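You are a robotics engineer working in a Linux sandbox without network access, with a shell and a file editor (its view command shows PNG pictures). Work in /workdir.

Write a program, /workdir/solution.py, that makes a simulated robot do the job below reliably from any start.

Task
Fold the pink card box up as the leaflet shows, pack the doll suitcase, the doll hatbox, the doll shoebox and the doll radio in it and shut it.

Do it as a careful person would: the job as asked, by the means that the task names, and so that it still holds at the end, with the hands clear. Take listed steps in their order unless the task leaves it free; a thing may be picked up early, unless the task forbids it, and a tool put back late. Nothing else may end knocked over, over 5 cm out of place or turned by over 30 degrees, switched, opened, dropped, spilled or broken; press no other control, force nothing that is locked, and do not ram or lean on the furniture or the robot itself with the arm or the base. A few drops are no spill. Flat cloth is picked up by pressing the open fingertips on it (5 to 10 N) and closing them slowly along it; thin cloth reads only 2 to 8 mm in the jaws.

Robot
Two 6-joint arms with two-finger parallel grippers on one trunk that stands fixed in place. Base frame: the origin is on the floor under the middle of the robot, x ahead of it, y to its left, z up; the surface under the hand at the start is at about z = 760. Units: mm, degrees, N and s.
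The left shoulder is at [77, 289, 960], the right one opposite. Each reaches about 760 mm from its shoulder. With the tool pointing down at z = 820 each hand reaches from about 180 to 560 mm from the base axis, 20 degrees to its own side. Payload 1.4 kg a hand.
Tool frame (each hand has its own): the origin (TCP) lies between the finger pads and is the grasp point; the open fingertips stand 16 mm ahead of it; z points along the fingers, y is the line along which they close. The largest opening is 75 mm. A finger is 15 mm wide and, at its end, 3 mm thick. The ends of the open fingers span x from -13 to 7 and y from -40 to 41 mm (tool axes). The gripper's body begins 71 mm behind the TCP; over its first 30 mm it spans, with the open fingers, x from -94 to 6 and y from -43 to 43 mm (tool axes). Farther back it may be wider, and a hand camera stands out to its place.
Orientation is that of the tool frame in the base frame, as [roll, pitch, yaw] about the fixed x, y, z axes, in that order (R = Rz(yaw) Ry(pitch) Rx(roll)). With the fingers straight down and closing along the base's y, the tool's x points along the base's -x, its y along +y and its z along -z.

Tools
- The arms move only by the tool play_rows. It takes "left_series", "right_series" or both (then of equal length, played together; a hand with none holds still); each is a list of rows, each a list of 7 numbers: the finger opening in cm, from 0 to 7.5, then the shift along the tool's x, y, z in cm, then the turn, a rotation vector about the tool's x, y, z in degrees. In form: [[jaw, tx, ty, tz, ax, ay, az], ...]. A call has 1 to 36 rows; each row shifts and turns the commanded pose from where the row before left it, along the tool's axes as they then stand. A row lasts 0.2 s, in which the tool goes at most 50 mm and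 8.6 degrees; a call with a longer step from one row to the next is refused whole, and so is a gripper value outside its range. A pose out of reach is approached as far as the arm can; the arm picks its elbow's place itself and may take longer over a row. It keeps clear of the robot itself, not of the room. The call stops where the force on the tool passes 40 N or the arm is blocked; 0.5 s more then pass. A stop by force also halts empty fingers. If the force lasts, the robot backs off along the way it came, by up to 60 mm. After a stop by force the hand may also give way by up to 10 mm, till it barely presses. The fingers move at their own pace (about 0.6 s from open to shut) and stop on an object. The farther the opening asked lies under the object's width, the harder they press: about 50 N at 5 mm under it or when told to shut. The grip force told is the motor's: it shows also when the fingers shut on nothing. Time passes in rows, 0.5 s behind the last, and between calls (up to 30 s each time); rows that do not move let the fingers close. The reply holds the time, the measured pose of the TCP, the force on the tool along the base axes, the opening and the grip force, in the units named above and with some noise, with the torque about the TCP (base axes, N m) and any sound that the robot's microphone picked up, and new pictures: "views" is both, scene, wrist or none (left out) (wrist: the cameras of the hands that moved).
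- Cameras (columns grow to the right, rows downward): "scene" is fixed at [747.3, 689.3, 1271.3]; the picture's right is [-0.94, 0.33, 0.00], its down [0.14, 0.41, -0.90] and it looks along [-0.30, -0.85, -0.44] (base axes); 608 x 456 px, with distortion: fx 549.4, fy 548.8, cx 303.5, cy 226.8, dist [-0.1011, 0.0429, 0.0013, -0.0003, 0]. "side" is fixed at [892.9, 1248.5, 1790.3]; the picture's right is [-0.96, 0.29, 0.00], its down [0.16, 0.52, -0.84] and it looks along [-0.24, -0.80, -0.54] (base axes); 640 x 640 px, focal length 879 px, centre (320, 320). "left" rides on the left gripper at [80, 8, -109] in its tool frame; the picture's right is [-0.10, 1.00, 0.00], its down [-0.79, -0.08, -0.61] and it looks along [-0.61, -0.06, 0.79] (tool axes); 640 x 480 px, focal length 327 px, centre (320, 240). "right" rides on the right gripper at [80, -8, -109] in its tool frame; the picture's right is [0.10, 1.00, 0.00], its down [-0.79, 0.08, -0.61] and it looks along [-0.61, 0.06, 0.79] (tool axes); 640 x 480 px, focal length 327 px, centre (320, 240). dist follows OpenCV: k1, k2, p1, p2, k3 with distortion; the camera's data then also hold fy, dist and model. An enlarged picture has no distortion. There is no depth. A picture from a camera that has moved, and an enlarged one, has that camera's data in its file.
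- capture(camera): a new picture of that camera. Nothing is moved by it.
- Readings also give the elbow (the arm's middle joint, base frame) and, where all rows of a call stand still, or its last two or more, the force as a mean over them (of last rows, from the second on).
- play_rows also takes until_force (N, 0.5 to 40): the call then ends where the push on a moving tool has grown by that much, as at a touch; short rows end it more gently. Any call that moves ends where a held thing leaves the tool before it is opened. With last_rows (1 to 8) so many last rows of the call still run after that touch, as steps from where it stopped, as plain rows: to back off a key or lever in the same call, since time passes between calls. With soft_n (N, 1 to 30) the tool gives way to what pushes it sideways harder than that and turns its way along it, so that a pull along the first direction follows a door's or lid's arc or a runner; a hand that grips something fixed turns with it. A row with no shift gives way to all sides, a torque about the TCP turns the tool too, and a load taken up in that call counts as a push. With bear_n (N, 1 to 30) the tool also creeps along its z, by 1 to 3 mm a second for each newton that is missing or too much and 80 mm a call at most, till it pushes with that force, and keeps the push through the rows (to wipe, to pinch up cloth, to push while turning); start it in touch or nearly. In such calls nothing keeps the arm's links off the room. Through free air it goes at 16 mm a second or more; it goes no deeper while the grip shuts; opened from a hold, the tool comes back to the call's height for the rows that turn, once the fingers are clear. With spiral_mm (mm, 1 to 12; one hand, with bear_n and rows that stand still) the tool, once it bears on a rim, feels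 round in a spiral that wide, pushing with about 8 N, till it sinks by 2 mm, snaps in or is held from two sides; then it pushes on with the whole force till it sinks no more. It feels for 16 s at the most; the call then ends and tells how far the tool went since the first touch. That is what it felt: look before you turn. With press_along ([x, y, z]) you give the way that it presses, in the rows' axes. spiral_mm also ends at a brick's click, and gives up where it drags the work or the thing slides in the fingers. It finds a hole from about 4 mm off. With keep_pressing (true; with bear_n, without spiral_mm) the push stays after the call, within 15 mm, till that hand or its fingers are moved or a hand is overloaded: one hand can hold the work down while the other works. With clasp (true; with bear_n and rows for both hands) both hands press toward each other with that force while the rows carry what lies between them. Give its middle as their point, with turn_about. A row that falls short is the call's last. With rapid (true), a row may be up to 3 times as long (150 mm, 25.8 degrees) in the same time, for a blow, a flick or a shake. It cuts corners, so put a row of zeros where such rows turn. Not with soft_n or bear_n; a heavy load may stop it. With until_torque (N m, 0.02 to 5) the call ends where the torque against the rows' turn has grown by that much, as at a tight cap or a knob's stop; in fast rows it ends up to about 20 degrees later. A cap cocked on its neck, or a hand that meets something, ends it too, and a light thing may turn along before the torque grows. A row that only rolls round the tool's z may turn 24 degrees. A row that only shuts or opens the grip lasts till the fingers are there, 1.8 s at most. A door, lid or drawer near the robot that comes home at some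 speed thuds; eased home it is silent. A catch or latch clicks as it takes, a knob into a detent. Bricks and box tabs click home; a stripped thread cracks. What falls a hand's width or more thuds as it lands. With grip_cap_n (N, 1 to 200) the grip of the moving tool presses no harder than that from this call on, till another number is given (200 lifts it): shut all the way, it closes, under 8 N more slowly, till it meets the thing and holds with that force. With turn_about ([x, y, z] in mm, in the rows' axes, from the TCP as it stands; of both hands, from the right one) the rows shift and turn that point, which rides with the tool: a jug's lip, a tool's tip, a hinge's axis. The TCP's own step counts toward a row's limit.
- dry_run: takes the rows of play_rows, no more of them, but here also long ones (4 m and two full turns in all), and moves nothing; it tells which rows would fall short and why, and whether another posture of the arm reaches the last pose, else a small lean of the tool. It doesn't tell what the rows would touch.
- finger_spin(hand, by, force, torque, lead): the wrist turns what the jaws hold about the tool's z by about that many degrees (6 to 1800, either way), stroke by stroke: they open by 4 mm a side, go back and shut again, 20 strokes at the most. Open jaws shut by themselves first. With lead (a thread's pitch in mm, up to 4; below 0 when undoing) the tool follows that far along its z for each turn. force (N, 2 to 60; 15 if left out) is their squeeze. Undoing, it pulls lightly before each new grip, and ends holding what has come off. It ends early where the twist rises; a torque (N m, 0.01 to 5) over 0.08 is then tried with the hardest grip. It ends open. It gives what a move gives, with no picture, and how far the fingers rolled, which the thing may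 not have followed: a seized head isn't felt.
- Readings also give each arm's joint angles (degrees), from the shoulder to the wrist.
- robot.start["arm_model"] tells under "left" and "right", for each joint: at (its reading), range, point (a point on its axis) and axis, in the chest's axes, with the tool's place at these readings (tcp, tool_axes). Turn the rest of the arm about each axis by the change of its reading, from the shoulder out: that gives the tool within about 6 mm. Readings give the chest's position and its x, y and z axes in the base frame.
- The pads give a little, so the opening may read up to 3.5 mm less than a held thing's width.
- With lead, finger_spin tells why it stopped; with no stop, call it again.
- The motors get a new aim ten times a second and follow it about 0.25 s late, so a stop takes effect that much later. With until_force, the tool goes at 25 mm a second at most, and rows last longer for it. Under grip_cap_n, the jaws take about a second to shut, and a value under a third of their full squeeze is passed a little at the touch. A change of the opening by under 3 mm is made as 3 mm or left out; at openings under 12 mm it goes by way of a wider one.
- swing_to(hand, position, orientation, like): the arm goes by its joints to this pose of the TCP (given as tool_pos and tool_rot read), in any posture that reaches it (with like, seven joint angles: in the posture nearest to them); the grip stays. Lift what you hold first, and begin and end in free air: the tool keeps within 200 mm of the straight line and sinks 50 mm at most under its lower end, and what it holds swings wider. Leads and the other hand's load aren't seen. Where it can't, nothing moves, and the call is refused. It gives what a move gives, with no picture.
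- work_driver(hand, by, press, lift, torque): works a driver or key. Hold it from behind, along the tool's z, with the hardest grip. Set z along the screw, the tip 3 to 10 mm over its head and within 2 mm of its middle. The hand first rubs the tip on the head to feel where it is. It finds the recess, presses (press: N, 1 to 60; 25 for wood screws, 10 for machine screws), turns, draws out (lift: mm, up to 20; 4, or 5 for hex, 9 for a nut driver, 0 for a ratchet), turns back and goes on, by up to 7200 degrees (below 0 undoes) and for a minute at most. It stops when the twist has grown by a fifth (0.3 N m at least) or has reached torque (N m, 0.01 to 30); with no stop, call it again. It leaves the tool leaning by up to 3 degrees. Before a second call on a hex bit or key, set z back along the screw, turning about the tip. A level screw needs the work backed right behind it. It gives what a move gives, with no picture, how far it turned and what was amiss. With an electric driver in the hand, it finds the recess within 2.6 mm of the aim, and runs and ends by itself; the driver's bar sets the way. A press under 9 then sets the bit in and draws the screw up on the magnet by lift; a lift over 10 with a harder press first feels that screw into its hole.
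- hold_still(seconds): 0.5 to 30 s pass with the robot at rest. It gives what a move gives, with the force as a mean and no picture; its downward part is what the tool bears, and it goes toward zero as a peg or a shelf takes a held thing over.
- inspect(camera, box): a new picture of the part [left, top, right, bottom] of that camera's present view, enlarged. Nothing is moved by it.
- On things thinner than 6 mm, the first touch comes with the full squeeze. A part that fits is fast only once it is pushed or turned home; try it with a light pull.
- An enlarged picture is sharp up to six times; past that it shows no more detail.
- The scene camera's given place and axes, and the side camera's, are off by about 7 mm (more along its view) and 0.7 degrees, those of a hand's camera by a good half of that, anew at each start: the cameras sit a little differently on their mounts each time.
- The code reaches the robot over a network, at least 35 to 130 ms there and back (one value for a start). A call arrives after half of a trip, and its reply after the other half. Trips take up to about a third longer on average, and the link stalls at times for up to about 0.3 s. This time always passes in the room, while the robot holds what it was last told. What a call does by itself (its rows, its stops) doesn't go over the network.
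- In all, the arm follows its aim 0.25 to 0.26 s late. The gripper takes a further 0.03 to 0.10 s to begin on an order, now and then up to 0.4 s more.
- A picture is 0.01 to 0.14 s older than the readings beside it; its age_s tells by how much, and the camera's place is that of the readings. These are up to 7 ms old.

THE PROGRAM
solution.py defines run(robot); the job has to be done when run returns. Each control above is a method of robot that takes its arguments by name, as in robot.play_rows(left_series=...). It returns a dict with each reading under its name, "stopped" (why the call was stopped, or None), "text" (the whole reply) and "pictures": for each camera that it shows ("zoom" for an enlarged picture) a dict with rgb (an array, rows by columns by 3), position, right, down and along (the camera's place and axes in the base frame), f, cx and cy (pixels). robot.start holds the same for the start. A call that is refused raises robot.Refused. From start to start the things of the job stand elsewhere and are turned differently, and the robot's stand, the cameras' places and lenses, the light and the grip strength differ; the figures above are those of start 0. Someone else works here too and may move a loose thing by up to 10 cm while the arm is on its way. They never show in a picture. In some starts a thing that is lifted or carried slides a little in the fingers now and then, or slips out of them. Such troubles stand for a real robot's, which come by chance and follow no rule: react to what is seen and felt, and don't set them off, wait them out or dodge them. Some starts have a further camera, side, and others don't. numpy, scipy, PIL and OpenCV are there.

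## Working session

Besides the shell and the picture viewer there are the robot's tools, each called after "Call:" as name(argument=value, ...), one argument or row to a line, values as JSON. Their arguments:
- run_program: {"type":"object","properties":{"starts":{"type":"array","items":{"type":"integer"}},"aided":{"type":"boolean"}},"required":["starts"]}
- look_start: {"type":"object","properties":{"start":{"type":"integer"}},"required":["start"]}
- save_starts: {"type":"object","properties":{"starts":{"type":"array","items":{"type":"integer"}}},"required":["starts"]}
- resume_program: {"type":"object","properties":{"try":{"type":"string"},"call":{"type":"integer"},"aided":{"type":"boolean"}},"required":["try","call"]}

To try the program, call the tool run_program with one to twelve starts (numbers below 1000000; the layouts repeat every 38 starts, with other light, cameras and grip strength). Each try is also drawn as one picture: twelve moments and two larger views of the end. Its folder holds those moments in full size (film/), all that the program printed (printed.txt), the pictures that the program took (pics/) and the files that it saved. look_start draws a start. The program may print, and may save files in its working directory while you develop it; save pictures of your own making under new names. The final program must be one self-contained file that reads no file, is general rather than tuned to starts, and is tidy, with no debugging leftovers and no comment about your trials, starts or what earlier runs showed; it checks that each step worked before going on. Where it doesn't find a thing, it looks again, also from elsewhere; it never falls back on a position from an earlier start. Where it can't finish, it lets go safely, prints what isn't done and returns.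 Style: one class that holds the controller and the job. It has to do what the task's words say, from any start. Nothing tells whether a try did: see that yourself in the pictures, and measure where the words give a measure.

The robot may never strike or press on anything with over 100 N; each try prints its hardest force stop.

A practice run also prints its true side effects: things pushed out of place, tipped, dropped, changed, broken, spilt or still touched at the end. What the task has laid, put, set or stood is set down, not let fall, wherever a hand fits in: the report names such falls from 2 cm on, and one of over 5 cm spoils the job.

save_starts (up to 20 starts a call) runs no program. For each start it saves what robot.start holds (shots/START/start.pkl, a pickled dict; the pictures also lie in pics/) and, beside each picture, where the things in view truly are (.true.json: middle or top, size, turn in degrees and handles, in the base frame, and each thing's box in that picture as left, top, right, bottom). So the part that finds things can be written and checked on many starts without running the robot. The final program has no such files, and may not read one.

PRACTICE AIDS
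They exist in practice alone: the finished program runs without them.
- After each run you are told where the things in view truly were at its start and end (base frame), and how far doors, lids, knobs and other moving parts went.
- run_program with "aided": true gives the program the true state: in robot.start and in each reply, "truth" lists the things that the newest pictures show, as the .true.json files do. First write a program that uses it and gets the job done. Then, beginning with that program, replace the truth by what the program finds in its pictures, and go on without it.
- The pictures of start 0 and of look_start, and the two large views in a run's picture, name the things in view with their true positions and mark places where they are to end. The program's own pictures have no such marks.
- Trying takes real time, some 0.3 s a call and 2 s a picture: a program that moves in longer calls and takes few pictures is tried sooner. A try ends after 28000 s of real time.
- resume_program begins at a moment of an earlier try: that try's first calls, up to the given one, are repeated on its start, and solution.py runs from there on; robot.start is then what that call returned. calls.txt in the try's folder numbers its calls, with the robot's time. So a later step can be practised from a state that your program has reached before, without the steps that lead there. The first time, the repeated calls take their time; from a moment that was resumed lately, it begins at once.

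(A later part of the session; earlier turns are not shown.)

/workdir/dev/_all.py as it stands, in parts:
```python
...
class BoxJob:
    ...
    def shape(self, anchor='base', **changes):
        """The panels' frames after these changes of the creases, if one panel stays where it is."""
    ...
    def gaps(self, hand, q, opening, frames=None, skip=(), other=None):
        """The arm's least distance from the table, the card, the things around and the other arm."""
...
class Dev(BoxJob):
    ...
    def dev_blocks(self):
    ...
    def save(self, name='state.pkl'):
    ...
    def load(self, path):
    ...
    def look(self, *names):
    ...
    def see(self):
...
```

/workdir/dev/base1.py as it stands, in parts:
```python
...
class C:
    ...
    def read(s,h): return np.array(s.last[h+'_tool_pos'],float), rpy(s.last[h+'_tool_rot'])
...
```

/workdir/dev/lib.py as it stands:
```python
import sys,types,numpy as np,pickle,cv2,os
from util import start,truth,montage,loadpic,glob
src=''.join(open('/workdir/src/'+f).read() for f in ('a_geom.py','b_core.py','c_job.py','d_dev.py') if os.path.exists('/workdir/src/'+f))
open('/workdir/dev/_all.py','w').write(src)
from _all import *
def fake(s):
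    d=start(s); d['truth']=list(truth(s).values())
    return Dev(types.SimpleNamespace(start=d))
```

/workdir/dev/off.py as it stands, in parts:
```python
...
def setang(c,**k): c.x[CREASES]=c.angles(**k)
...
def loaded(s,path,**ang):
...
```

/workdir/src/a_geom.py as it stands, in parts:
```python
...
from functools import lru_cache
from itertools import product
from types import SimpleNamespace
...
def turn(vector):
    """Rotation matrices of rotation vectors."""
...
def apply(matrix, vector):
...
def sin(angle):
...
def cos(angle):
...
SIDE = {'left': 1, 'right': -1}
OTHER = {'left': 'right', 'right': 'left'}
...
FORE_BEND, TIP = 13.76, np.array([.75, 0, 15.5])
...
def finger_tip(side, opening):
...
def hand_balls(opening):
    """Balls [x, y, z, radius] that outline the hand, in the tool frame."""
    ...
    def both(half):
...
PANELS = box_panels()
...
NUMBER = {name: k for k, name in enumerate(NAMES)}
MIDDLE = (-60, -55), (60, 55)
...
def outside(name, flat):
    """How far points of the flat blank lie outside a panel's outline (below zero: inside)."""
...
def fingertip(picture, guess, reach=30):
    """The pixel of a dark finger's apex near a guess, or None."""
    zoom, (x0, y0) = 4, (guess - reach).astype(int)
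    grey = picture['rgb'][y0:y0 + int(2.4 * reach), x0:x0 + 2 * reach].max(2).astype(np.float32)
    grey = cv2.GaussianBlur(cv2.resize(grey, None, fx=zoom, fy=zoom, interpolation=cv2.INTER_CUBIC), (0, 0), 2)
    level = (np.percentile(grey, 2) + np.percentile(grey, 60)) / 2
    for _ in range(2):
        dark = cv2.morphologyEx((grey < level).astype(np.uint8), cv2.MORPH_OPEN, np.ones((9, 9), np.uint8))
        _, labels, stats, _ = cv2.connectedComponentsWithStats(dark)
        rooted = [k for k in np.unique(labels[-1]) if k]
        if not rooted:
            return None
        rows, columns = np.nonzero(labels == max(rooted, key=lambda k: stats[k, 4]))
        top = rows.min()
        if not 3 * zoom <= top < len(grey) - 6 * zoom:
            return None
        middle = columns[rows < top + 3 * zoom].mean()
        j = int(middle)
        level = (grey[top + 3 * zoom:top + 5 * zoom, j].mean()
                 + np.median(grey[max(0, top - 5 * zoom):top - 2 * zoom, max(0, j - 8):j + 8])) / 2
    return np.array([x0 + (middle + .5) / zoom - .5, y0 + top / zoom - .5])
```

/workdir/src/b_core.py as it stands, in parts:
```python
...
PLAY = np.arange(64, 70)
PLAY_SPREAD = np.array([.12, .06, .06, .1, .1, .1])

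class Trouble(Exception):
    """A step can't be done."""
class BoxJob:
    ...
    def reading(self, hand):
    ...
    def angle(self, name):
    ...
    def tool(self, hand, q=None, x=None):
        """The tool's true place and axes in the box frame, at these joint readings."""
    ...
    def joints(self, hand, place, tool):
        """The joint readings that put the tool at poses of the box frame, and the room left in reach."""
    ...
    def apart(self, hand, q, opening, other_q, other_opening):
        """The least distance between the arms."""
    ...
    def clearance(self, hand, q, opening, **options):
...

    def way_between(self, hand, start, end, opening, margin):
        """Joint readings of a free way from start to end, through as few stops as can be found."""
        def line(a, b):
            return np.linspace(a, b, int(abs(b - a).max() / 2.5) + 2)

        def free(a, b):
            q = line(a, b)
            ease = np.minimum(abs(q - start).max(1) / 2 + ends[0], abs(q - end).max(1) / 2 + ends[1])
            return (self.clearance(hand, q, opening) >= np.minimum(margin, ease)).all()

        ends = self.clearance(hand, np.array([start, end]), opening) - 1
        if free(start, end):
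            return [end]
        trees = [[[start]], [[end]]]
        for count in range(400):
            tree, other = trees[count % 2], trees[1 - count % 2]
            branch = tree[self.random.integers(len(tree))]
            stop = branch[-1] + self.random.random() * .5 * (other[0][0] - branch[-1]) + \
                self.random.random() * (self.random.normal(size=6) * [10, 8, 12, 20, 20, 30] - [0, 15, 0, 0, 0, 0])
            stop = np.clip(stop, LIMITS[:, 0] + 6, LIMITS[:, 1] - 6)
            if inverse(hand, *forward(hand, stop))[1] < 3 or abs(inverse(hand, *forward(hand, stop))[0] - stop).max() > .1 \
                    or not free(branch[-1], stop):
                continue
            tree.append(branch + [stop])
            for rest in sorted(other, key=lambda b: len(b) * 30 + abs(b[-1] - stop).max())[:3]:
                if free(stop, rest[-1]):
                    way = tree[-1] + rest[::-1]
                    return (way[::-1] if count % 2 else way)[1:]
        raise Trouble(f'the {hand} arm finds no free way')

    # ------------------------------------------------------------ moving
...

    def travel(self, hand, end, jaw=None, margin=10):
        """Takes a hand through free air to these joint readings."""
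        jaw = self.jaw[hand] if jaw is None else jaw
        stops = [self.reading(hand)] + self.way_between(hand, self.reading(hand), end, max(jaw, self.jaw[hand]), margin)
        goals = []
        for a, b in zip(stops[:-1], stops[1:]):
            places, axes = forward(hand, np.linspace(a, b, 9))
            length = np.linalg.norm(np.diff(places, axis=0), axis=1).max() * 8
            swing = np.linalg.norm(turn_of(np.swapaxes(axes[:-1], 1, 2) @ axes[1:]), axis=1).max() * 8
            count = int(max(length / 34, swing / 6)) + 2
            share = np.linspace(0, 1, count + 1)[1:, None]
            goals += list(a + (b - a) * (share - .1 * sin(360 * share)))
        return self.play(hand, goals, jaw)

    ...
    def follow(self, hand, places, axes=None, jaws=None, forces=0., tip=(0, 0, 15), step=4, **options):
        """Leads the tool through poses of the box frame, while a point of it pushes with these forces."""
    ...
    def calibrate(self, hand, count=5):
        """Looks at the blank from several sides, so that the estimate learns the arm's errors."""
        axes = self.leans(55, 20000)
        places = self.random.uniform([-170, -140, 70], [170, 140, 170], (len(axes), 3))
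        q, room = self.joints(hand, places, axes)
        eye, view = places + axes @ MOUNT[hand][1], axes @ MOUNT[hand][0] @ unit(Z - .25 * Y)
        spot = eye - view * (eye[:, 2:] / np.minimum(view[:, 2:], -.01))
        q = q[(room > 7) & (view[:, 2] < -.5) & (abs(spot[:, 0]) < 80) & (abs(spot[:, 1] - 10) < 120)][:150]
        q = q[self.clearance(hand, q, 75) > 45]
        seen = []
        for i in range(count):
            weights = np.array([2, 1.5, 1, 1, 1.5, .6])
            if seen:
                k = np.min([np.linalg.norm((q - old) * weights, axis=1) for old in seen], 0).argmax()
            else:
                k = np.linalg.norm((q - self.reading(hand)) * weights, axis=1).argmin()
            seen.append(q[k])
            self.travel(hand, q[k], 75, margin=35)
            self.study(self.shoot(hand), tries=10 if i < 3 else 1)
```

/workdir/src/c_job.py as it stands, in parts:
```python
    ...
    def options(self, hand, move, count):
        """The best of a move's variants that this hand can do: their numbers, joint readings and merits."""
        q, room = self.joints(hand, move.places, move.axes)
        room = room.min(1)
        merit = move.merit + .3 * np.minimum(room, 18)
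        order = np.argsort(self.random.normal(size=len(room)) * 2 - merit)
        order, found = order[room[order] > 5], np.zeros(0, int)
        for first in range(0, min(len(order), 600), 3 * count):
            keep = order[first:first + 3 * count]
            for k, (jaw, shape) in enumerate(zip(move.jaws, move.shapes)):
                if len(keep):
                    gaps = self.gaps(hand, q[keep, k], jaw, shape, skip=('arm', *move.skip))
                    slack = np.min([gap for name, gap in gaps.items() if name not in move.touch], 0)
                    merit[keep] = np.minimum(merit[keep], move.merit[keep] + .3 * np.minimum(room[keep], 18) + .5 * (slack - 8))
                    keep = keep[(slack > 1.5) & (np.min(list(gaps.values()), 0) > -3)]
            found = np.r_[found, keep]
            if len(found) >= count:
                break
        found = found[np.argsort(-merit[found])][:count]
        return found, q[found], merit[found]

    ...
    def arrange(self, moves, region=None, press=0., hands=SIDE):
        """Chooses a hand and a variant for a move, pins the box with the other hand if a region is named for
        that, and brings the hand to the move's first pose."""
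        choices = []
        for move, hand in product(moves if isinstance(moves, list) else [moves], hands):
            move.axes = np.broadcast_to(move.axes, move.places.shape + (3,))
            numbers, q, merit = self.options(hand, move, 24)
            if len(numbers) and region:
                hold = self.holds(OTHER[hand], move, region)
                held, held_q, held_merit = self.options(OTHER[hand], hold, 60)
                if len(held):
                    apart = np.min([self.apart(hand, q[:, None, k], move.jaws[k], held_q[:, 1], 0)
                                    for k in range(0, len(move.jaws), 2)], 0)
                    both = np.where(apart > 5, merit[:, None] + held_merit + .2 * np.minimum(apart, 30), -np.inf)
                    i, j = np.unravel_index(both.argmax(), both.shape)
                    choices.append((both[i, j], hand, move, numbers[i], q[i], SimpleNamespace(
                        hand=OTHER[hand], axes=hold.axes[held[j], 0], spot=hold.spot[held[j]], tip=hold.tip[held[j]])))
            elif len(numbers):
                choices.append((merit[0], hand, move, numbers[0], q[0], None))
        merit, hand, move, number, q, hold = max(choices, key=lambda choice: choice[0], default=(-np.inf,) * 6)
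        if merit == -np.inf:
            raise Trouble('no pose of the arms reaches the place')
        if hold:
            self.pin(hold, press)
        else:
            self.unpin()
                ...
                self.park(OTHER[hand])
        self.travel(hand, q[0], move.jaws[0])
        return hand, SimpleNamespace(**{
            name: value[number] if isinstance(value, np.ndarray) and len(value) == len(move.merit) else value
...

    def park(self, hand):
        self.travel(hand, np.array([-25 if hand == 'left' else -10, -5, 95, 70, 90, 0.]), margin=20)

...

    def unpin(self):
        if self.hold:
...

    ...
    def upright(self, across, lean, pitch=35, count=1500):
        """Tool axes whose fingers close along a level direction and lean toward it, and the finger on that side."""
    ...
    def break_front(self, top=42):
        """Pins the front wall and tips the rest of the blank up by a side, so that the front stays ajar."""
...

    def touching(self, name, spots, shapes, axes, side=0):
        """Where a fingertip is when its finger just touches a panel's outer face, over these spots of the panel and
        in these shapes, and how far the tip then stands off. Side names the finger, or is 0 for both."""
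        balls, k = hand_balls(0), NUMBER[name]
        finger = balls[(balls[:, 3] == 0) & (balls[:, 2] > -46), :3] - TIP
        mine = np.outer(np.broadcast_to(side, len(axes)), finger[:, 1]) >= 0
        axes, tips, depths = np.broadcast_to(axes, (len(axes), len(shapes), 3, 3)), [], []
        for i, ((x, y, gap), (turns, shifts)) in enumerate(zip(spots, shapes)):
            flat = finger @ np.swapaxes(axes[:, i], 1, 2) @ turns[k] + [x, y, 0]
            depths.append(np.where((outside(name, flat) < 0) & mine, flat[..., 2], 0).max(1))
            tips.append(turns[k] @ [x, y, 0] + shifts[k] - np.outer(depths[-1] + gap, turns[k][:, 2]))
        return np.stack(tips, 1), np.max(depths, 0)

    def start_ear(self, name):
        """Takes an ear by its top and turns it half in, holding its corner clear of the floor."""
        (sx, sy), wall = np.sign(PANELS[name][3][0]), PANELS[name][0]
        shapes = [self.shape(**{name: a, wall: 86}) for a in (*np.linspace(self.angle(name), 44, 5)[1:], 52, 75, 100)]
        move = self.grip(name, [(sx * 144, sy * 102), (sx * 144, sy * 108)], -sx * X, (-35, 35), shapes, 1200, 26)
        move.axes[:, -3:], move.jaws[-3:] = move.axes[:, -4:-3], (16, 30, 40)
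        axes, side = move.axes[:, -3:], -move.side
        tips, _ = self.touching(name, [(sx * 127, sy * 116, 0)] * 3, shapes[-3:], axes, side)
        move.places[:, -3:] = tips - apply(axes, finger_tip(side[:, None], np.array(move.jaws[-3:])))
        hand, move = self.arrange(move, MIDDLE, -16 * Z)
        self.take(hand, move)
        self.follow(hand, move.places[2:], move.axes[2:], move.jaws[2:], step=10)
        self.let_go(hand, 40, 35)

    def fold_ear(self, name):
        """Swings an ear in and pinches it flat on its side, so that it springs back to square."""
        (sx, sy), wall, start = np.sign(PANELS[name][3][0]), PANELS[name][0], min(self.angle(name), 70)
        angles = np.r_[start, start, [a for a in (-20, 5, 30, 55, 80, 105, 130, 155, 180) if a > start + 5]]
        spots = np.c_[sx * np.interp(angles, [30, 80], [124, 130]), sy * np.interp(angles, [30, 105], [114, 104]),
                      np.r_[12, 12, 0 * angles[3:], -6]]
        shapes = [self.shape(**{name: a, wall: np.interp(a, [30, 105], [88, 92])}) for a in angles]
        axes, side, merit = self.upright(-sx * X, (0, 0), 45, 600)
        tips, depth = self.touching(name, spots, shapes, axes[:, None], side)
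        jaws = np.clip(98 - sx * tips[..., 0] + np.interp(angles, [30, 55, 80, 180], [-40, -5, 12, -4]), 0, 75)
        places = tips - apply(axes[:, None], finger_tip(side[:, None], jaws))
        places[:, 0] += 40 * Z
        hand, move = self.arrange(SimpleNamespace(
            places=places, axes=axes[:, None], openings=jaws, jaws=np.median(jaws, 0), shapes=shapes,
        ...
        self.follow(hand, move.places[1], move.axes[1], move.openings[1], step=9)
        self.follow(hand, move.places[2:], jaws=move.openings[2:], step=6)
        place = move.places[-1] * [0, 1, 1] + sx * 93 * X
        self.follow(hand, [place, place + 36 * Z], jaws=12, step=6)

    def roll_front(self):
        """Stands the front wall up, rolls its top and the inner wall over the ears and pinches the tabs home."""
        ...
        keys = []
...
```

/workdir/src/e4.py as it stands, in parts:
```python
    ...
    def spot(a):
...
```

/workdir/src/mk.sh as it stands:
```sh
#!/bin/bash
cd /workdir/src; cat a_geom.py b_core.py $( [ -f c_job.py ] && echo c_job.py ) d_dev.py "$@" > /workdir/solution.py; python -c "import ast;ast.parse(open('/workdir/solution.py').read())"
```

```bash
cd /workdir; cp src/c_job.py dev/c_job_old2.py; cd src; python - <<'E'
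s=open('c_job.py').read()
a=s.index("    def start_ear(self"); b=s.index("    def fold_ear")
s=s[:a]+s[b:]
a=s.index("        if hold:\n            self.pin(hold, press)"); b=s.index("        return hand, SimpleNamespace(**{")
s=s[:a]+'''        ends = {hand: (q[0], move.jaws[0])}
        if not (hold and self.hold and np.array_equal(self.hold.spot, hold.spot)):
            self.unpin()
            if hold:
                ends[hold.hand] = self.joints(hold.hand, hold.spot - hold.axes @ hold.tip + 30 * Z, hold.axes)[0], 0
            elif self.apart(hand, q, 75, self.reading(OTHER[hand]), 75).min() < 25:
                ends[OTHER[hand]] = PARK[OTHER[hand]], self.jaw[OTHER[hand]]
        self.bring(ends)
        if hold:
            self.pin(hold, press)
'''+s[b:]
a=s.index("    def park(self"); b=s.index("    def unpin")
s=s[:a]+'''    def bring(self, ends, margin=10):
        """Takes the hands to their joint readings and openings, one after the other, parking one if it is in the way."""
        orders = [[(hand, *ends[hand]) for hand in order] for order in permutations(ends)]
        parked = {hand: (hand, PARK[hand], self.jaw[hand]) for hand in ends}
        orders += [[parked[order[-1][0]], *order] for order in orders] + \\
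                  [[parked[step[0]] for step in order] + order for order in orders if len(order) > 1]
        for tries, order in product((0, 60, 400), orders):
            state, ways = {hand: (self.reading(hand), self.jaw[hand]) for hand in SIDE}, []
            for hand, end, jaw in order:
                ways.append(self.way_between(hand, state[hand][0], end, max(jaw, state[hand][1]), margin, state[OTHER[hand]], tries))
                state[hand] = end, jaw
                if ways[-1] is None:
                    break
            else:
                return all(self.travel(hand, way, jaw) for (hand, _, jaw), way in zip(order, ways))
        raise Trouble('the arms find no free way')

    def pin(self, hold, press):
        """Presses the box on the table with a force."""
        hand, place = hold.hand, hold.spot - hold.axes @ hold.tip
        if not self.hold:
            self.follow(hand, [place + 8 * Z, place - Z, place - Z], hold.axes, forces=[0 * Z, -2 * Z, press], tip=hold.tip, step=6)
        elif np.linalg.norm(self.force[hand] - press) > 1:
            self.follow(hand, self.tool(hand, self.goal[hand])[0], forces=press, tip=hold.tip)
        self.hold = hold

'''+s[b:]
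s=s.replace("""        self.follow(hand, move.places[2:], jaws=move.openings[2:], step=6)
        place =""","""        forces = 2 * np.c_[-sx * cos(angles), -sy * sin(angles), 0 * angles] * (angles < 170)[:, None]
        self.follow(hand, move.places[2:], jaws=move.openings[2:], forces=forces[2:], step=6)
        place =""")
open('c_job.py','w').write(s)
s=open('b_core.py').read()
a=s.index("    def way_between"); b=s.index("        trees = ")
s=s[:a]+'''    def way_between(self, hand, start, end, opening, margin, other, tries):
        """Joint readings of a free way from start to end, through as few stops as can be found."""
        def free(a, b):
            q = np.linspace(a, b, int(abs(b - a).max() / 2.5) + 2)
            ease = np.minimum(abs(q - start).max(1) / 2 + ends[0], abs(q - end).max(1) / 2 + ends[1])
            return (self.clearance(hand, q, opening, other=other) >= np.minimum(margin, ease)).all()

        ends = self.clearance(hand, np.array([start, end]), opening, other=other) - 1
        if self.apart(hand, end, opening, *other) < 3:
            return None
        if free(start, end):
            return [end]
'''+s[b:]
s=s.replace("for count in range(400):","for count in range(tries):").replace("        raise Trouble(f'the {hand} arm finds no free way')\n","        return None\n")
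a=s.index("    def travel"); b=s.index("        goals = []\n        for a, b in zip(stops")
s=s[:a]+'''    def travel(self, hand, way, jaw):
        """Takes a hand through free air, by way of these joint readings."""
        stops = [self.reading(hand), *way]
'''+s[b:]
s=s.replace("self.travel(hand, q[k], 75, margin=35)","self.bring({hand: (q[k], 75)}, margin=35)")
s=s.replace("PLAY_SPREAD = np","PARK = {'left': np.array([-25, -5, 95, 70, 90, 0.]), 'right': np.array([-10, -5, 95, 70, 90, 0.])}\nPLAY_SPREAD = np")
open('b_core.py','w').write(s)
s=open('a_geom.py').read()
s=s.replace("import product","import permutations, product")
open('a_geom.py','w').write(s)
E
cat > e7.py <<'E'


def run(robot):
    c = Dev(robot); c.load('/workdir/runs/034_start25/sides.pkl'); c.dev_blocks(); c.look()
    for name in ('rearR', 'earR', 'rearL', 'earL'):
        c.fold_ear(name); c.see()
        if c.angle(name) < 70: return
    c.save('ears.pkl')
    c.break_front(); c.unpin(); c.see(); c.save('ajar.pkl')
    c.split = ('roll_front',)
    c.roll_front(); c.see(); c.save()
E
./mk.sh e7.py
cd ../dev; cat > t32.py <<'E'
from off import *
c=loaded(25,'/workdir/runs/034_start25/sides.pkl')
for name in ('rearR','earR', 'rearL','earL'):
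    c.fold_ear(name); setang(c,**{name:92,'side'+name[-1]:91})
c.break_front(); c.unpin(); setang(c,front=8); c.roll_front()
E
python t32.py
```

```text
   arranged right q [ -2.5  31.4 107.1  43.4  88.6  32. ] lean 0 at [147.6  84.4  42.7] hold (array([-44.5,  27. ,   3. ]), 36) 1s
   arranged right q [ 24.9   6.3 142.1  30.4  94.5  59.2] lean 7 at [145.4 -86.9  42.8] hold (array([-44.5,  27. ,   3. ]), 36) 1sTraceback (most recent call last):
  File "/workdir/dev/t32.py", line 4, in <module>
    c.fold_ear(name); setang(c,**{name:92,'side'+name[-1]:91})
    ~~~~~~~~~~^^^^^^
  File "/workdir/dev/_all.py", line 981, in fold_ear
    hand, move = self.arrange(SimpleNamespace(
                 ~~~~~~~~~~~~^^^^^^^^^^^^^^^^^
        places=places, axes=axes[:, None], openings=jaws, jaws=np.median(jaws, 0), shapes=shapes,
        ^^^^^^^^^^^^^^^^^^^^^^^^^^^^^^^^^^^^^^^^^^^^^^^^^^^^^^^^^^^^^^^^^^^^^^^^^^^^^^^^^^^^^^^^^
        merit=.6 * merit - .1 * depth, touch=(wall,), skip=(name,)), MIDDLE, -16 * Z)
        ^^^^^^^^^^^^^^^^^^^^^^^^^^^^^^^^^^^^^^^^^^^^^^^^^^^^^^^^^^^^^^^^^^^^^^^^^^^^^
  File "/workdir/dev/_all.py", line 1141, in arrange
    t = time.time(); r = super().arrange(move, *a, **k); h, m = r
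                         ~~~~~~~~~~~~~~~^^^^^^^^^^^^^^^
  File "/workdir/dev/_all.py", line 824, in arrange
    self.bring(ends)
    ~~~~~~~~~~^^^^^^
  File "/workdir/dev/_all.py", line 840, in bring
    ways.append(self.way_between(hand, state[hand][0], end, max(jaw, state[hand][1]), margin, state[OTHER[hand]], tries))
                ~~~~~~~~~~~~~~~~^^^^^^^^^^^^^^^^^^^^^^^^^^^^^^^^^^^^^^^^^^^^^^^^^^^^^^^^^^^^^^^^^^^^^^^^^^^^^^^^^^^^^^^^
  File "/workdir/dev/_all.py", line 647, in way_between
    or not free(branch[-1], stop):
           ~~~~^^^^^^^^^^^^^^^^^^
  File "/workdir/dev/_all.py", line 632, in free
    return (self.clearance(hand, q, opening, other=other) >= np.minimum(margin, ease)).all()
            ~~~~~~~~~~~~~~^^^^^^^^^^^^^^^^^^^^^^^^^^^^^^^
  File "/workdir/dev/_all.py", line 625, in clearance
    return np.min(list(self.gaps(hand, q, opening, **options).values()), 0)
                       ~~~~~~~~~^^^^^^^^^^^^^^^^^^^^^^^^^^^^^
  File "/workdir/dev/_all.py", line 613, in gaps
    gaps['arm'] = self.apart(hand, q, opening, *other)
                  ~~~~~~~~~~^^^^^^^^^^^^^^^^^^^^^^^^^^
TypeError: BoxJob.apart() missing 1 required positional argument: 'other_opening'
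```

```bash
cd /workdir/src; python - <<'E'
s=open('b_core.py').read()
s=s.replace("tree, other = trees[count % 2], trees[1 - count % 2]","tree, facing = trees[count % 2], trees[1 - count % 2]").replace("(other[0][0] - branch[-1])","(facing[0][0] - branch[-1])").replace("sorted(other, key","sorted(facing, key")
open('b_core.py','w').write(s)
E
./mk.sh e7.py; cd ../dev; python t32.py
```

```text
   arranged right q [ -2.5  31.4 107.1  43.4  88.6  32. ] lean 0 at [147.6  84.4  42.7] hold (array([-44.5,  27. ,   3. ]), 36) 1s
   arranged right q [ 24.9   6.3 142.1  30.4  94.5  59.2] lean 7 at [145.4 -86.9  42.8] hold (array([-44.5,  27. ,   3. ]), 36) 1s
   arranged left q [35.2 59.5 61.  22.9 87.4  1.1] lean 36 at [-143.    79.6   40.3] hold (array([ 7.7, 46.8,  3. ]), 19) 1s
   arranged left q [35.  47.7 77.  49.8 87.1  0.6] lean 5 at [-145.   -87.    42.8] hold (array([ 7.7, 46.8,  3. ]), 19) 2s
   arranged right q [26.9 59.  58.1 62.  92.2 61.4] lean 5 at [-95.9  20.1  36. ] hold (array([  1.8, -83.3,   3. ]), 33) 5s
   arranged left q [ 50.9  25.6 126.6  16.5  83.5 106.4] lean 11 at [   4.  -186.5   17.7] hold (array([22.9, 29.2,  3. ]), 25) 5s
```

Call:
resume_program(
  try="034_start25",
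  call=87,
  aided=true,
)

```text
start 25: the program ran to its end; ended at 318 s after 19 calls; force stops 0; side effects: gift is still touched; picture: runs/039_start25/film.png
truly, at the start (base frame, mm): pink card box middle [397.0, -119.0, 761.0], turned -125.0 degrees; doll suitcase middle [655.0, 205.0, 773.0], turned 163.0 degrees; pink card box inside top [399.0, -120.0, 763.0], turned -125.0 degrees; doll hatbox middle [569.0, 235.0, 773.0], turned 159.0 degrees; doll shoebox middle [624.0, 125.0, 773.0], turned 152.0 degrees; doll radio middle [539.0, 158.0, 772.0], turned 165.0 degrees; pink card box inner wall middle [275.0, -32.0, 761.0], turned to 0.0 degrees (shut 90.0, open 0.0); pink card box wall top middle [297.0, -48.0, 761.0], turned to -0.0 degrees (shut 90.0, open 0.0); pink card box front wall middle [319.0, -64.0, 761.0], turned to -0.0 degrees (shut 90.0, open 0.0); pink card box right front ear middle [248.0, -161.0, 761.0], turned to -0.0 degrees (shut 90.0, open 0.0); pink card box right side middle [328.0, -217.0, 761.0], turned to 0.0 degrees (shut 90.0, open 0.0); pink card box left front ear middle [387.0, 36.0, 761.0], turned to -0.0 degrees (shut 90.0, open 0.0); pink card box left side middle [467.0, -20.0, 761.0], turned to 0.0 degrees (shut 90.0, open 0.0); pink card box back wall middle [476.0, -174.0, 761.0], turned to -0.0 degrees (shut 90.0, open 0.0); pink card box right back ear middle [406.0, -272.0, 761.0], turned to 0.0 degrees (shut 90.0, open 0.0); small white tray middle [597.0, 180.0, 765.0], turned 159.0 degrees
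truly, at the end (base frame, mm): pink card box middle [398.0, -118.0, 761.0], turned -125.0 degrees; doll suitcase middle [655.0, 205.0, 773.0], turned 163.0 degrees; pink card box inside top [399.0, -119.0, 763.0], turned -125.0 degrees; doll hatbox middle [569.0, 235.0, 773.0], turned 159.0 degrees; doll shoebox middle [624.0, 125.0, 773.0], turned 152.0 degrees; doll radio middle [539.0, 158.0, 772.0], turned 165.0 degrees; pink card box back wall middle [477.0, -173.0, 762.0], turned to 0.0 degrees (shut 90.0, open 0.0); pink card box left side middle [452.0, -40.0, 786.0], turned to 93.3 degrees (shut 90.0, open 0.0); pink card box right back ear middle [413.0, -215.0, 787.0], turned to 92.8 degrees (shut 90.0, open 0.0); pink card box left back ear middle [531.0, -93.0, 785.0], turned to -2.8 degrees (shut 90.0, open 0.0); pink card box right side middle [342.0, -199.0, 786.0], turned to 85.8 degrees (shut 90.0, open 0.0); pink card box right front ear middle [304.0, -137.0, 788.0], turned to 92.3 degrees (shut 90.0, open 0.0); pink card box left front ear middle [390.0, 27.0, 787.0], turned to -43.0 degrees (shut 90.0, open 0.0); pink card box lid middle [552.0, -224.0, 762.0], turned to -0.0 degrees (shut 90.0, open 0.0); pink card box front wall middle [319.0, -64.0, 762.0], turned to 0.8 degrees (shut 90.0, open 0.0); twist tie middle [616.0, -32.0, 764.0], turned -135.0 degrees
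truly, parts that move: pink card box inner wall turns from 90 (shut) to 0 (open) degrees: 0 at the start, 0 to 0 on the way, 0 at the end; pink card box wall top turns from 90 (shut) to 0 (open) degrees: -0 at the start, -0 to 0.1 on the way, 0.1 at the end; pink card box front wall turns from 90 (shut) to 0 (open) degrees: -0 at the start, -0 to 0.8 on the way, 0.8 at the end; pink card box right front ear turns from 90 (shut) to 0 (open) degrees: -0 at the start, -43.5 to 172 on the way, 92.3 at the end; pink card box right side turns from 90 (shut) to 0 (open) degrees: 0 at the start, 0 to 93.6 on the way, 85.8 at the end; pink card box left front ear turns from 90 (shut) to 0 (open) degrees: -0 at the start, -43.1 to -0 on the way, -43 at the end; pink card box left side turns from 90 (shut) to 0 (open) degrees: 0 at the start, 0 to 100.2 on the way, 93.3 at the end; pink card box back wall turns from 90 (shut) to 0 (open) degrees: -0 at the start, -0 to -0 on the way, 0 at the end
   arranged right q [ -2.5  31.4 107.1  43.4  88.6  32. ] lean 0 at [147.6  84.4  42.7] hold (array([-44.5,  27. ,   3. ]), 36) 6s
 90 r fold_ear tip [148.6  83.8  27.5] err [ 1.  -0.7 -0.2] F [0.  0.1 0.6] w 0.0 sideR=94 sideL=93 earR=-44? earL=-43 rearR=-44 rearL=-43 box [ 398. -118. -125.] t=273/9
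 91 r fold_ear tip [95.  35.6 32.4] err [-4.5  2.2 -3.3] F [-3.4  1.  -0.7] w 7.6 sideR=88 rearR=172  t=280/22
 92 r fold_ear tip [93.7 34.3 71.6] err [ 0.7  0.9 -0.1] F [-1.3 -0.2 -1.4] w 11.9 sideR=86 rearR=93  t=282/26
   now 
   arranged right q [ 24.9   6.3 142.1  30.4  94.5  59.2] lean 7 at [145.4 -86.9  42.8] hold (array([-44.5,  27. ,   3. ]), 36) 5s
 95 r fold_ear tip [148.1 -84.8  27.2] err [ 2.8  0.3 -0.7] F [-0.2  1.   0.3] w 0.0   t=287/34
 96 r fold_ear tip [ 96.7 -37.4  33.2] err [-2.7 -5.5 -2.5] F [-3.5 -1.8 -2.4] w 7.6 sideR=87 earR=172  t=294/46
 97 r fold_ear tip [ 93.4 -32.   72.5] err [ 0.4 -0.1  0.8] F [-1.4  0.2 -0.5] w 11.9 sideR=86 earR=92  t=296/50
   now 
   arranged left q [35.2 59.5 61.  22.9 87.4  1.1] lean 36 at [-143.    79.6   40.3] hold (array([ 7.7, 46.8,  3. ]), 19) 13s
103 l fold_ear tip [-142.3   89.6   30.6] err [0.8 1.1 2.4] F [0.1 2.1 0.4] w 0.0   t=309/66
104 l fold_ear tip [-102.    31.5   30.8] err [-2.6 -1.4 -5.2] F [ 0.3  0.2 -0.7] w 0.0 sideL=100 rearL=-3  t=316/80
105 l fold_ear tip [-98.1  32.1  67.4] err [-5.1 -0.8 -4.5] F [-0.5 -1.  -0.3] w 12.1 sideL=93  t=318/84
   now
```

```bash
cd /workdir/src; python - <<'E'
s=open('c_job.py').read()
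a=s.index("    def touching(self"); b=s.index("    def roll_front")
new='''    def touching(self, name, spots, shapes, axes, side=0):
        """Where a fingertip is when its finger just touches a panel's outer face, over these spots of the panel and
        in these shapes, and the points of the panel that it touches. Side names the finger, or is 0 for both."""
        balls, k = hand_balls(0), NUMBER[name]
        finger = balls[(balls[:, 3] == 0) & (balls[:, 2] > -46), :3] - TIP
        mine = np.outer(np.broadcast_to(side, len(axes)), finger[:, 1]) >= 0
        axes, tips, contacts = np.broadcast_to(axes, (len(axes), len(shapes), 3, 3)), [], []
        for i, ((x, y, gap), (turns, shifts)) in enumerate(zip(spots, shapes)):
            flat = finger @ np.swapaxes(axes[:, i], 1, 2) @ turns[k] + [x, y, 0]
            first = np.where((outside(name, flat) < 0) & mine, flat[..., 2], -99).argmax(1)
            contacts.append(flat[np.arange(len(flat)), first])
            tips.append(turns[k] @ [x, y, 0] + shifts[k] - np.outer(contacts[-1][:, 2] + gap, turns[k][:, 2]))
        return np.stack(tips, 1), np.stack(contacts, 1)

    def ear_move(self, name, propped):
        """A move that swings an ear in and pinches it on its side. Unless the other ear props the side, it is
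        pushed near its foot, or the side would tip in and the ear's corner catch on the floor."""
        (sx, sy), wall, start = np.sign(PANELS[name][3][0]), PANELS[name][0], min(self.angle(name), 70)
        angles = np.r_[start, start, [a for a in (-20, 5, 30, 55, 80, 105, 130, 155, 180) if a > start + 5]]
        heights = np.interp(angles, [80, 130], [28 if propped else 18, 33])
        spots = np.c_[sx * (96.5 + heights), sy * np.interp(angles, [55, 130], [114, 104]), np.r_[12, 12, 0 * angles[3:], -6]]
        shapes = [self.shape(**{name: a, wall: np.interp(a, [30, 105], [88, 92])}) for a in angles]
        axes, side, merit = self.upright(-sx * X, (0, 0), 45, 2000)
        twist = self.random.uniform(-1, 1, (len(axes), 3)) * [20, 25, 50] * self.random.random((len(axes), 1))
        axes = turn(twist[:, None] * np.interp(angles, [30, 105], [1, 0])[:, None]) @ axes[:, None]
        tips, contacts = self.touching(name, spots, shapes, axes, side)
        high, far = (abs(contacts[..., :2]) - [96.5, 68.3]).T
        tipping = (high / np.maximum(far, 1))[(angles > 0) & (angles < 100)].mean(0)
        merit = .6 * merit - (4 if propped else 20) * tipping - .02 * np.linalg.norm(twist, axis=1)
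        jaws = np.clip(98 - sx * tips[..., 0] + np.interp(angles, [30, 55, 80, 180], [-50, -20, 12, -4]), 0, 75)
        places = tips - apply(axes, finger_tip(side[:, None], jaws))
        places[:, 0] += (68 - heights[0]) * Z
        forces = 2 * np.c_[-sx * cos(angles), -sy * sin(angles), 0 * angles] * (angles < 170)[:, None]
        return SimpleNamespace(places=places, axes=axes, openings=jaws, jaws=np.median(jaws, 0), shapes=shapes, merit=merit,
                               touch=(wall,), skip=(name,), forces=forces, tipping=tipping, name=name)

    def fold_ear(self, names, propped):
        """Folds one of these ears so far that it springs back to square, and gives its name."""
        hand, move = self.arrange([self.ear_move(name, propped) for name in names], MIDDLE, -16 * Z)
        print(move.name, move.tipping)
        self.follow(hand, move.places[1], move.axes[1], move.openings[1], step=9)
        self.follow(hand, move.places[2:], move.axes[2:], move.openings[2:], move.forces[2:], step=6)
        place = move.places[-1] * [0, 1, 1] + np.sign(move.places[-1, 0]) * (89 if propped else 96) * X
        self.follow(hand, [place, place + 36 * Z], jaws=12, step=6)
        return move.name

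'''
s=s[:a]+new+s[b:]
open('c_job.py','w').write(s)
E
cat > e7.py <<'E'


def run(robot):
    c = Dev(robot); c.load('/workdir/runs/034_start25/sides.pkl'); c.dev_blocks(); c.look()
    for tag in 'RL':
        names = ['rear' + tag, 'ear' + tag]
        for propped in (False, True):
            name = c.fold_ear(names, propped); c.see(); names.remove(name)
            if c.angle(name) < 70: return
    c.save('ears.pkl')
    c.break_front(); c.unpin(); c.see(); c.save('ajar.pkl')
    c.split = ('roll_front',)
    c.roll_front(); c.see(); c.save()
E
./mk.sh e7.py
cd ../dev; cat > t32.py <<'E'
from off import *
c=loaded(25,'/workdir/runs/034_start25/sides.pkl')
for tag in 'RL':
    names = ['rear' + tag, 'ear' + tag]
    for propped in (False, True):
        name = c.fold_ear(names, propped); names.remove(name);  setang(c,**{name:92,'side'+name[-1]:91})
E
python t32.py
```

```text
   arranged right q [-10.7  37.4 104.4  44.   70.2  17.6] lean 19 at [151.3  87.2  32.3] hold (array([-44.5,  27. ,   3. ]), 36) 2s
rearR 0.4208414276247019
   arranged right q [ 20.2  11.2 137.3  38.3  90.   75.8] lean 5 at [143.8 -85.3  43.3] hold (array([-44.5,  27. ,   3. ]), 36) 1s
earR 1.2567623832770798
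   arranged left q [ 26.6  30.8 118.2  -1.8  71.7  16.8] lean 36 at [-151.3  -91.2   30.6] hold (array([7.1, 8.7, 3. ]), 16) 3s
earL 0.7706097552826554Traceback (most recent call last):
  File "/workdir/dev/t32.py", line 6, in <module>
    name = c.fold_ear(names, propped); names.remove(name);  setang(c,**{name:92,'side'+name[-1]:91})
  File "/workdir/dev/_all.py", line 994, in fold_ear
    hand, move = self.arrange([self.ear_move(name, propped) for name in names], MIDDLE, -16 * Z)
                 ~~~~~~~~~~~~^^^^^^^^^^^^^^^^^^^^^^^^^^^^^^^^^^^^^^^^^^^^^^^^^^^^^^^^^^^^^^^^^^^
  File "/workdir/dev/_all.py", line 1153, in arrange
    t = time.time(); r = super().arrange(move, *a, **k); h, m = r
                         ~~~~~~~~~~~~~~~^^^^^^^^^^^^^^^
  File "/workdir/dev/_all.py", line 824, in arrange
    self.bring(ends)
    ~~~~~~~~~~^^^^^^
  File "/workdir/dev/_all.py", line 846, in bring
    raise Trouble('the arms find no free way')
_all.Trouble: the arms find no free way
```

```bash
cd /workdir/dev; cat >> off.py <<'E'
def whyway(c):
    def bring(ends,margin=10):
        try: return BoxJob.bring(c,ends,margin)
        except Trouble:
            for h,(q,j) in ends.items():
                for tag,qq,jj in (('start',c.reading(h),c.jaw[h]),('end',q,j)):
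                    g=c.gaps(h,qq,max(j,c.jaw[h])); print('   way',h,tag,qq.round(),{k:round(float(v)) for k,v in g.items() if v<15})
            raise
    c.bring=bring
E
sed -i "s/^for tag/whyway(c)\nfor tag/" t32.py; python t32.py 2>&1 | grep -A3 "earL" | head; 
```

```text
earL 0.7706097552826554
   way right start [17. 36. 99. 39. 76. 21.] {}
   way right end [25. 54. 59. 49. 97. 69.] {'arm': -40}
   way left start [ 42.  31. 101.  14.  91.   6.] {}
```

```bash
cd /workdir/src; python - <<'E'
s=open('c_job.py').read()
s=s.replace("""                    apart = np.min([self.apart(hand, q[:, None, k], move.jaws[k], held_q[:, 1], 0)
                                    for k in range(0, len(move.jaws), 2)], 0)""","""                    apart = np.min([self.apart(hand, q[:, None, k], move.jaws[k], held_q[:, min(k, 1)], 0)
                                    for k in (0, *range(1, len(move.jaws), 2))], 0)""")
open('c_job.py','w').write(s)
E
./mk.sh e7.py; cd ../dev; python t32.py
```

```text
   arranged right q [-10.7  37.4 104.4  44.   70.2  17.6] lean 19 at [151.3  87.2  32.3] hold (array([-44.5,  27. ,   3. ]), 36) 2s
rearR 0.4208414276247019
   arranged right q [ 16.    9.2 141.   31.7  83.3  62.3] lean 5 at [144.5 -85.8  43.3] hold (array([-44.5,  27. ,   3. ]), 36) 1s
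earR 1.205874717307239
   arranged left q [ 26.6  30.8 118.2  -1.8  71.7  16.8] lean 36 at [-151.3  -91.2   30.6] hold (array([7.1, 8.7, 3. ]), 16) 3s
earL 0.7706097552826554Traceback (most recent call last):
  File "/workdir/dev/t32.py", line 7, in <module>
    name = c.fold_ear(names, propped); names.remove(name);  setang(c,**{name:92,'side'+name[-1]:91})
  File "/workdir/dev/_all.py", line 994, in fold_ear
    hand, move = self.arrange([self.ear_move(name, propped) for name in names], MIDDLE, -16 * Z)
                 ~~~~~~~~~~~~^^^^^^^^^^^^^^^^^^^^^^^^^^^^^^^^^^^^^^^^^^^^^^^^^^^^^^^^^^^^^^^^^^^
  File "/workdir/dev/_all.py", line 1153, in arrange
    t = time.time(); r = super().arrange(move, *a, **k); h, m = r
                         ~~~~~~~~~~~~~~~^^^^^^^^^^^^^^^
  File "/workdir/dev/_all.py", line 816, in arrange
    raise Trouble('no pose of the arms reaches the place')
_all.Trouble: no pose of the arms reaches the place
```

```bash
cd /workdir/src; python - <<'E'
s=open('c_job.py').read()
a=s.index("        choices = []\n"); b=s.index("        ends = {hand: (q[0]")
new='''        choices, pools, best = [], {}, (-np.inf,)
        for move, hand in product(moves if isinstance(moves, list) else [moves], hands):
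            move.axes = np.broadcast_to(move.axes, move.places.shape + (3,))
            choices += [(merit, hand, move, number, q) for number, q, merit in zip(*self.options(hand, move, 24))]
        for merit, hand, move, number, q in sorted(choices, key=lambda choice: -choice[0]):
            if not region:
                best = max(best, (merit, hand, move, number, q, None), key=lambda choice: choice[0])
                continue
            if (hand, id(move)) not in pools:
                holds = self.holds(OTHER[hand], move, region)
                pools[hand, id(move)] = holds, *self.options(OTHER[hand], holds, 200)
            holds, held, held_q, both = pools[hand, id(move)]
            both = merit + both + 4
            rest = np.nonzero(both > best[0] + 1)[0]
            for k in (0, *range(1, len(q), 2)):
                if len(rest):
                    apart = self.apart(hand, q[k], move.jaws[k], held_q[rest, min(k, 1)], 0)
                    both[rest] = np.minimum(both[rest], merit + pools[hand, id(move)][3][rest] + .2 * apart)
                    rest = rest[(apart > 5) & (both[rest] > best[0])]
            if len(rest):
                j = held[rest[both[rest].argmax()]]
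                best = both[rest].max(), hand, move, number, q, SimpleNamespace(
                    hand=OTHER[hand], axes=holds.axes[j, 0], spot=holds.spot[j], tip=holds.tip[j])
        if len(best) == 1:
            raise Trouble('no pose of the arms reaches the place')
        _, hand, move, number, q, hold = best
'''
s=s[:a]+new+s[b:]
s=s.replace("for name in names], MIDDLE, -16 * Z)","for name in names], ((-70, -100), (70, 110)), -16 * Z)")
s=s.replace("order = np.argsort(self.random.normal(size=len(room)) * 2 - merit)","order = np.argsort(self.random.normal(size=len(room)) * (1 + count / 50) - merit)")
open('c_job.py','w').write(s)
E
./mk.sh e7.py; cd ../dev; python t32.py
```

```text
   arranged right q [-10.7  37.4 104.4  44.   70.2  17.6] lean 19 at [151.3  87.2  32.3] hold (array([-44.5,  27. ,   3. ]), 36) 3s
rearR 0.4208414276247019
   arranged right q [ 18.4  11.1 138.1  34.5  86.   58.9] lean 3 at [144.2 -85.5  43.3] hold (array([-44.5,  27. ,   3. ]), 36) 1s
earR 1.1990783534893295
   arranged left q [ 25.9  30.2 121.6  -7.9  65.6  -1. ] lean 41 at [-152.   -92.2   29.8] hold (array([15.6, 61.5,  3. ]), 7) 4s
earL 0.728233874234345
   arranged right q [21.7 61.7 53.7 47.2 84.7 49.6] lean 20 at [-142.7   82.8   42.4] hold (array([-16.4, -95.3,   3. ]), 22) 2s
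rearL 0.8727312348893042
```

Call:
resume_program(
  try="034_start25",
  call=87,
  aided=true,
)

```text
start 25: the program ran to its end; ended at 443 s after 62 calls; force stops 0; side effects: gift is still touched; gift inner is still touched; picture: runs/040_start25/film.png
truly, at the start (base frame, mm): pink card box middle [397.0, -119.0, 761.0], turned -125.0 degrees; doll suitcase middle [655.0, 205.0, 773.0], turned 163.0 degrees; pink card box inside top [399.0, -120.0, 763.0], turned -125.0 degrees; doll hatbox middle [569.0, 235.0, 773.0], turned 159.0 degrees; doll shoebox middle [624.0, 125.0, 773.0], turned 152.0 degrees; doll radio middle [539.0, 158.0, 772.0], turned 165.0 degrees; pink card box inner wall middle [275.0, -32.0, 761.0], turned to 0.0 degrees (shut 90.0, open 0.0); pink card box wall top middle [297.0, -48.0, 761.0], turned to -0.0 degrees (shut 90.0, open 0.0); pink card box front wall middle [319.0, -64.0, 761.0], turned to -0.0 degrees (shut 90.0, open 0.0); pink card box right front ear middle [248.0, -161.0, 761.0], turned to -0.0 degrees (shut 90.0, open 0.0); pink card box right side middle [328.0, -217.0, 761.0], turned to 0.0 degrees (shut 90.0, open 0.0); pink card box left front ear middle [387.0, 36.0, 761.0], turned to -0.0 degrees (shut 90.0, open 0.0); pink card box left side middle [467.0, -20.0, 761.0], turned to 0.0 degrees (shut 90.0, open 0.0); pink card box back wall middle [476.0, -174.0, 761.0], turned to -0.0 degrees (shut 90.0, open 0.0); pink card box right back ear middle [406.0, -272.0, 761.0], turned to 0.0 degrees (shut 90.0, open 0.0); small white tray middle [597.0, 180.0, 765.0], turned 159.0 degrees
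truly, at the end (base frame, mm): pink card box middle [417.0, -127.0, 761.0], turned -120.0 degrees; doll suitcase middle [655.0, 205.0, 773.0], turned 163.0 degrees; pink card box inside top [418.0, -127.0, 763.0], turned -120.0 degrees; doll hatbox middle [569.0, 235.0, 773.0], turned 159.0 degrees; doll shoebox middle [624.0, 125.0, 773.0], turned 152.0 degrees; doll radio middle [539.0, 158.0, 772.0], turned 165.0 degrees; pink card box inner wall middle [337.0, -80.0, 837.0], turned to 1.8 degrees (shut 90.0, open 0.0); pink card box wall top middle [339.0, -82.0, 810.0], turned to 11.9 degrees (shut 90.0, open 0.0); pink card box right back ear middle [440.0, -220.0, 786.0], turned to 92.3 degrees (shut 90.0, open 0.0); pink card box front wall middle [347.0, -86.0, 784.0], turned to 69.4 degrees (shut 90.0, open 0.0); pink card box back wall middle [499.0, -175.0, 763.0], turned to 4.4 degrees (shut 90.0, open 0.0); pink card box right side middle [368.0, -210.0, 786.0], turned to 89.7 degrees (shut 90.0, open 0.0); pink card box right front ear middle [325.0, -151.0, 786.0], turned to 92.6 degrees (shut 90.0, open 0.0); pink card box left front ear middle [392.0, -36.0, 785.0], turned to 93.4 degrees (shut 90.0, open 0.0); pink card box left back ear middle [509.0, -100.0, 785.0], turned to 93.5 degrees (shut 90.0, open 0.0); pink card box left side middle [465.0, -44.0, 786.0], turned to 91.7 degrees (shut 90.0, open 0.0)
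truly, parts that move: pink card box inner wall turns from 90 (shut) to 0 (open) degrees: 0 at the start, -4.7 to 13 on the way, 1.8 at the end; pink card box wall top turns from 90 (shut) to 0 (open) degrees: -0 at the start, -0.1 to 26.1 on the way, 11.9 at the end; pink card box front wall turns from 90 (shut) to 0 (open) degrees: -0 at the start, -0 to 90.7 on the way, 69.4 at the end; pink card box right front ear turns from 90 (shut) to 0 (open) degrees: -0 at the start, -43.5 to 172 on the way, 92.6 at the end; pink card box right side turns from 90 (shut) to 0 (open) degrees: 0 at the start, 0 to 93.6 on the way, 89.7 at the end; pink card box left front ear turns from 90 (shut) to 0 (open) degrees: -0 at the start, -43.1 to 172 on the way, 93.4 at the end; pink card box left side turns from 90 (shut) to 0 (open) degrees: 0 at the start, 0 to 93.1 on the way, 91.7 at the end; pink card box back wall turns from 90 (shut) to 0 (open) degrees: -0 at the start, -2 to 4.4 on the way, 4.4 at the end
.6] err [ 2.8 -0.9 -3.2] F [-3.   1.8 -0.5] w 35.6   t=392/197
   now front=8
saved ajar.pkl at call 127
   arranged left q [ 51.4  27.2 124.1  18.8  80.9 107. ] lean 11 at [  14.4 -186.    17.9] hold (array([16.3, 43.8,  3. ]), 31) 20s
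131 l roll_front tip [  16.3 -183.8    3.3] err [-0.3  0.3  0.1] F [-0.4  0.2  1.5] w 0.0 lid=1  t=417/224
132   key 0 tip [  16.7 -170.8    8.6] err [0.1 7.3 5.4] F [-1.9 -8.1  0. ] w 0.0   t=418/226
133   key 1 tip [  17.1 -163.9   34.7] err [0.5 6.8 5.9] F [-0.9 -6.8  0.4] w 0.0 front=21 top=3 inner=2  t=419/229
134   key 2 tip [  17.6 -146.    61.7] err [ 1.  10.7  9.6] F [-0.5 -6.7  1.8] w 0.0 front=34 top=9 inner=8  t=421/232
135   key 3 tip [  17.8 -113.1   85.2] err [ 1.2 23.8 14.3] F [-0.7 -4.4  0.8] w 0.0 front=57 top=10 inner=9  t=423/235
136   key 4 tip [ 17.2 -88.5  93.1] err [ 0.6 24.4  9.3] F [ 0.1 -4.2 -0.5] w 0.0 front=74 top=8 inner=7  t=425/238
137   key 5 tip [ 16.4 -66.3  96.5] err [-0.2 20.   6.7] F [-1.  -6.3 -1.2] w 0.0 front=88 top=7 inner=6  t=427/242
138   key 6 tip [ 16.  -51.1  92. ] err [-0.6 15.8  1. ] F [-0.1 -7.6  0.1] w 7.9 front=91 top=20 inner=13 earR=93 earL=94  t=428/244
139   key 7 tip [ 14.2 -35.2  87. ] err [-2.4 22.8  3.7] F [ 1.  -2.5  2.7] w 21.2 top=25 inner=10  t=429/246
140   key 8 tip [ 13.5 -38.2  73.3] err [-3.1 15.6  3.5] F [-0.6 -5.1  5.1] w 33.7   t=431/248
141   key 9 tip [  7.1 -65.6  29.1] err [ -9.5  -9.2 -24.2] F [-0.5 -0.3  1.1] w 45.7 front=76 top=12 inner=2  t=432/250
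142   key 10 tip [  4.2 -61.8  25.5] err [-12.4  -7.4 -16.3] F [-0.4 -5.4  7.8] w 43.2 front=78  t=433/253
   !! 143 ['stopped in row 3 (left hand): the held thing left the tool; the commanded pose is now the measured one']
143   key 11 tip [  4.8 -74.2  28.3] err [ 0. -0.  0.] F [-0.2 -1.3  1.9] w 33.8 front=74 top=13  t=435/256
144   key 12 tip [  5.7 -55.3  30.4] err [-10.9   4.6   6.9] F [-1.6 -3.2 10.5] w 27.7 front=89 top=2 inner=-4 earR=92 box [ 401. -122. -125.] t=437/259
145   key 13 tip [  7.6 -47.1  31.3] err [-9.  16.7 11.7] F [-1.4 -5.6  9.4] w 20.0 front=91 back=4 box [ 412. -124. -121.] t=438/261
146   key 14 tip [  8.5 -48.8  31.6] err [-8.1 17.7 13.7] F [-0.5 -3.   8. ] w 7.0 back=4 box [ 417. -127. -120.] t=439/263
147   key 0 tip [ 12.  -48.1  30.9] err [-4.6 20.8 11. ] F [-0.1  3.7  4.8] w 28.1 front=82 top=20 inner=7  t=440/266
148   key 1 tip [ 13.1 -64.2  69.3] err [-3.5  4.7 -7.6] F [-0.5  0.5 -1.5] w 28.1 front=69 top=12 inner=2  t=443/271
   now 
saved state.pkl at call 149
```

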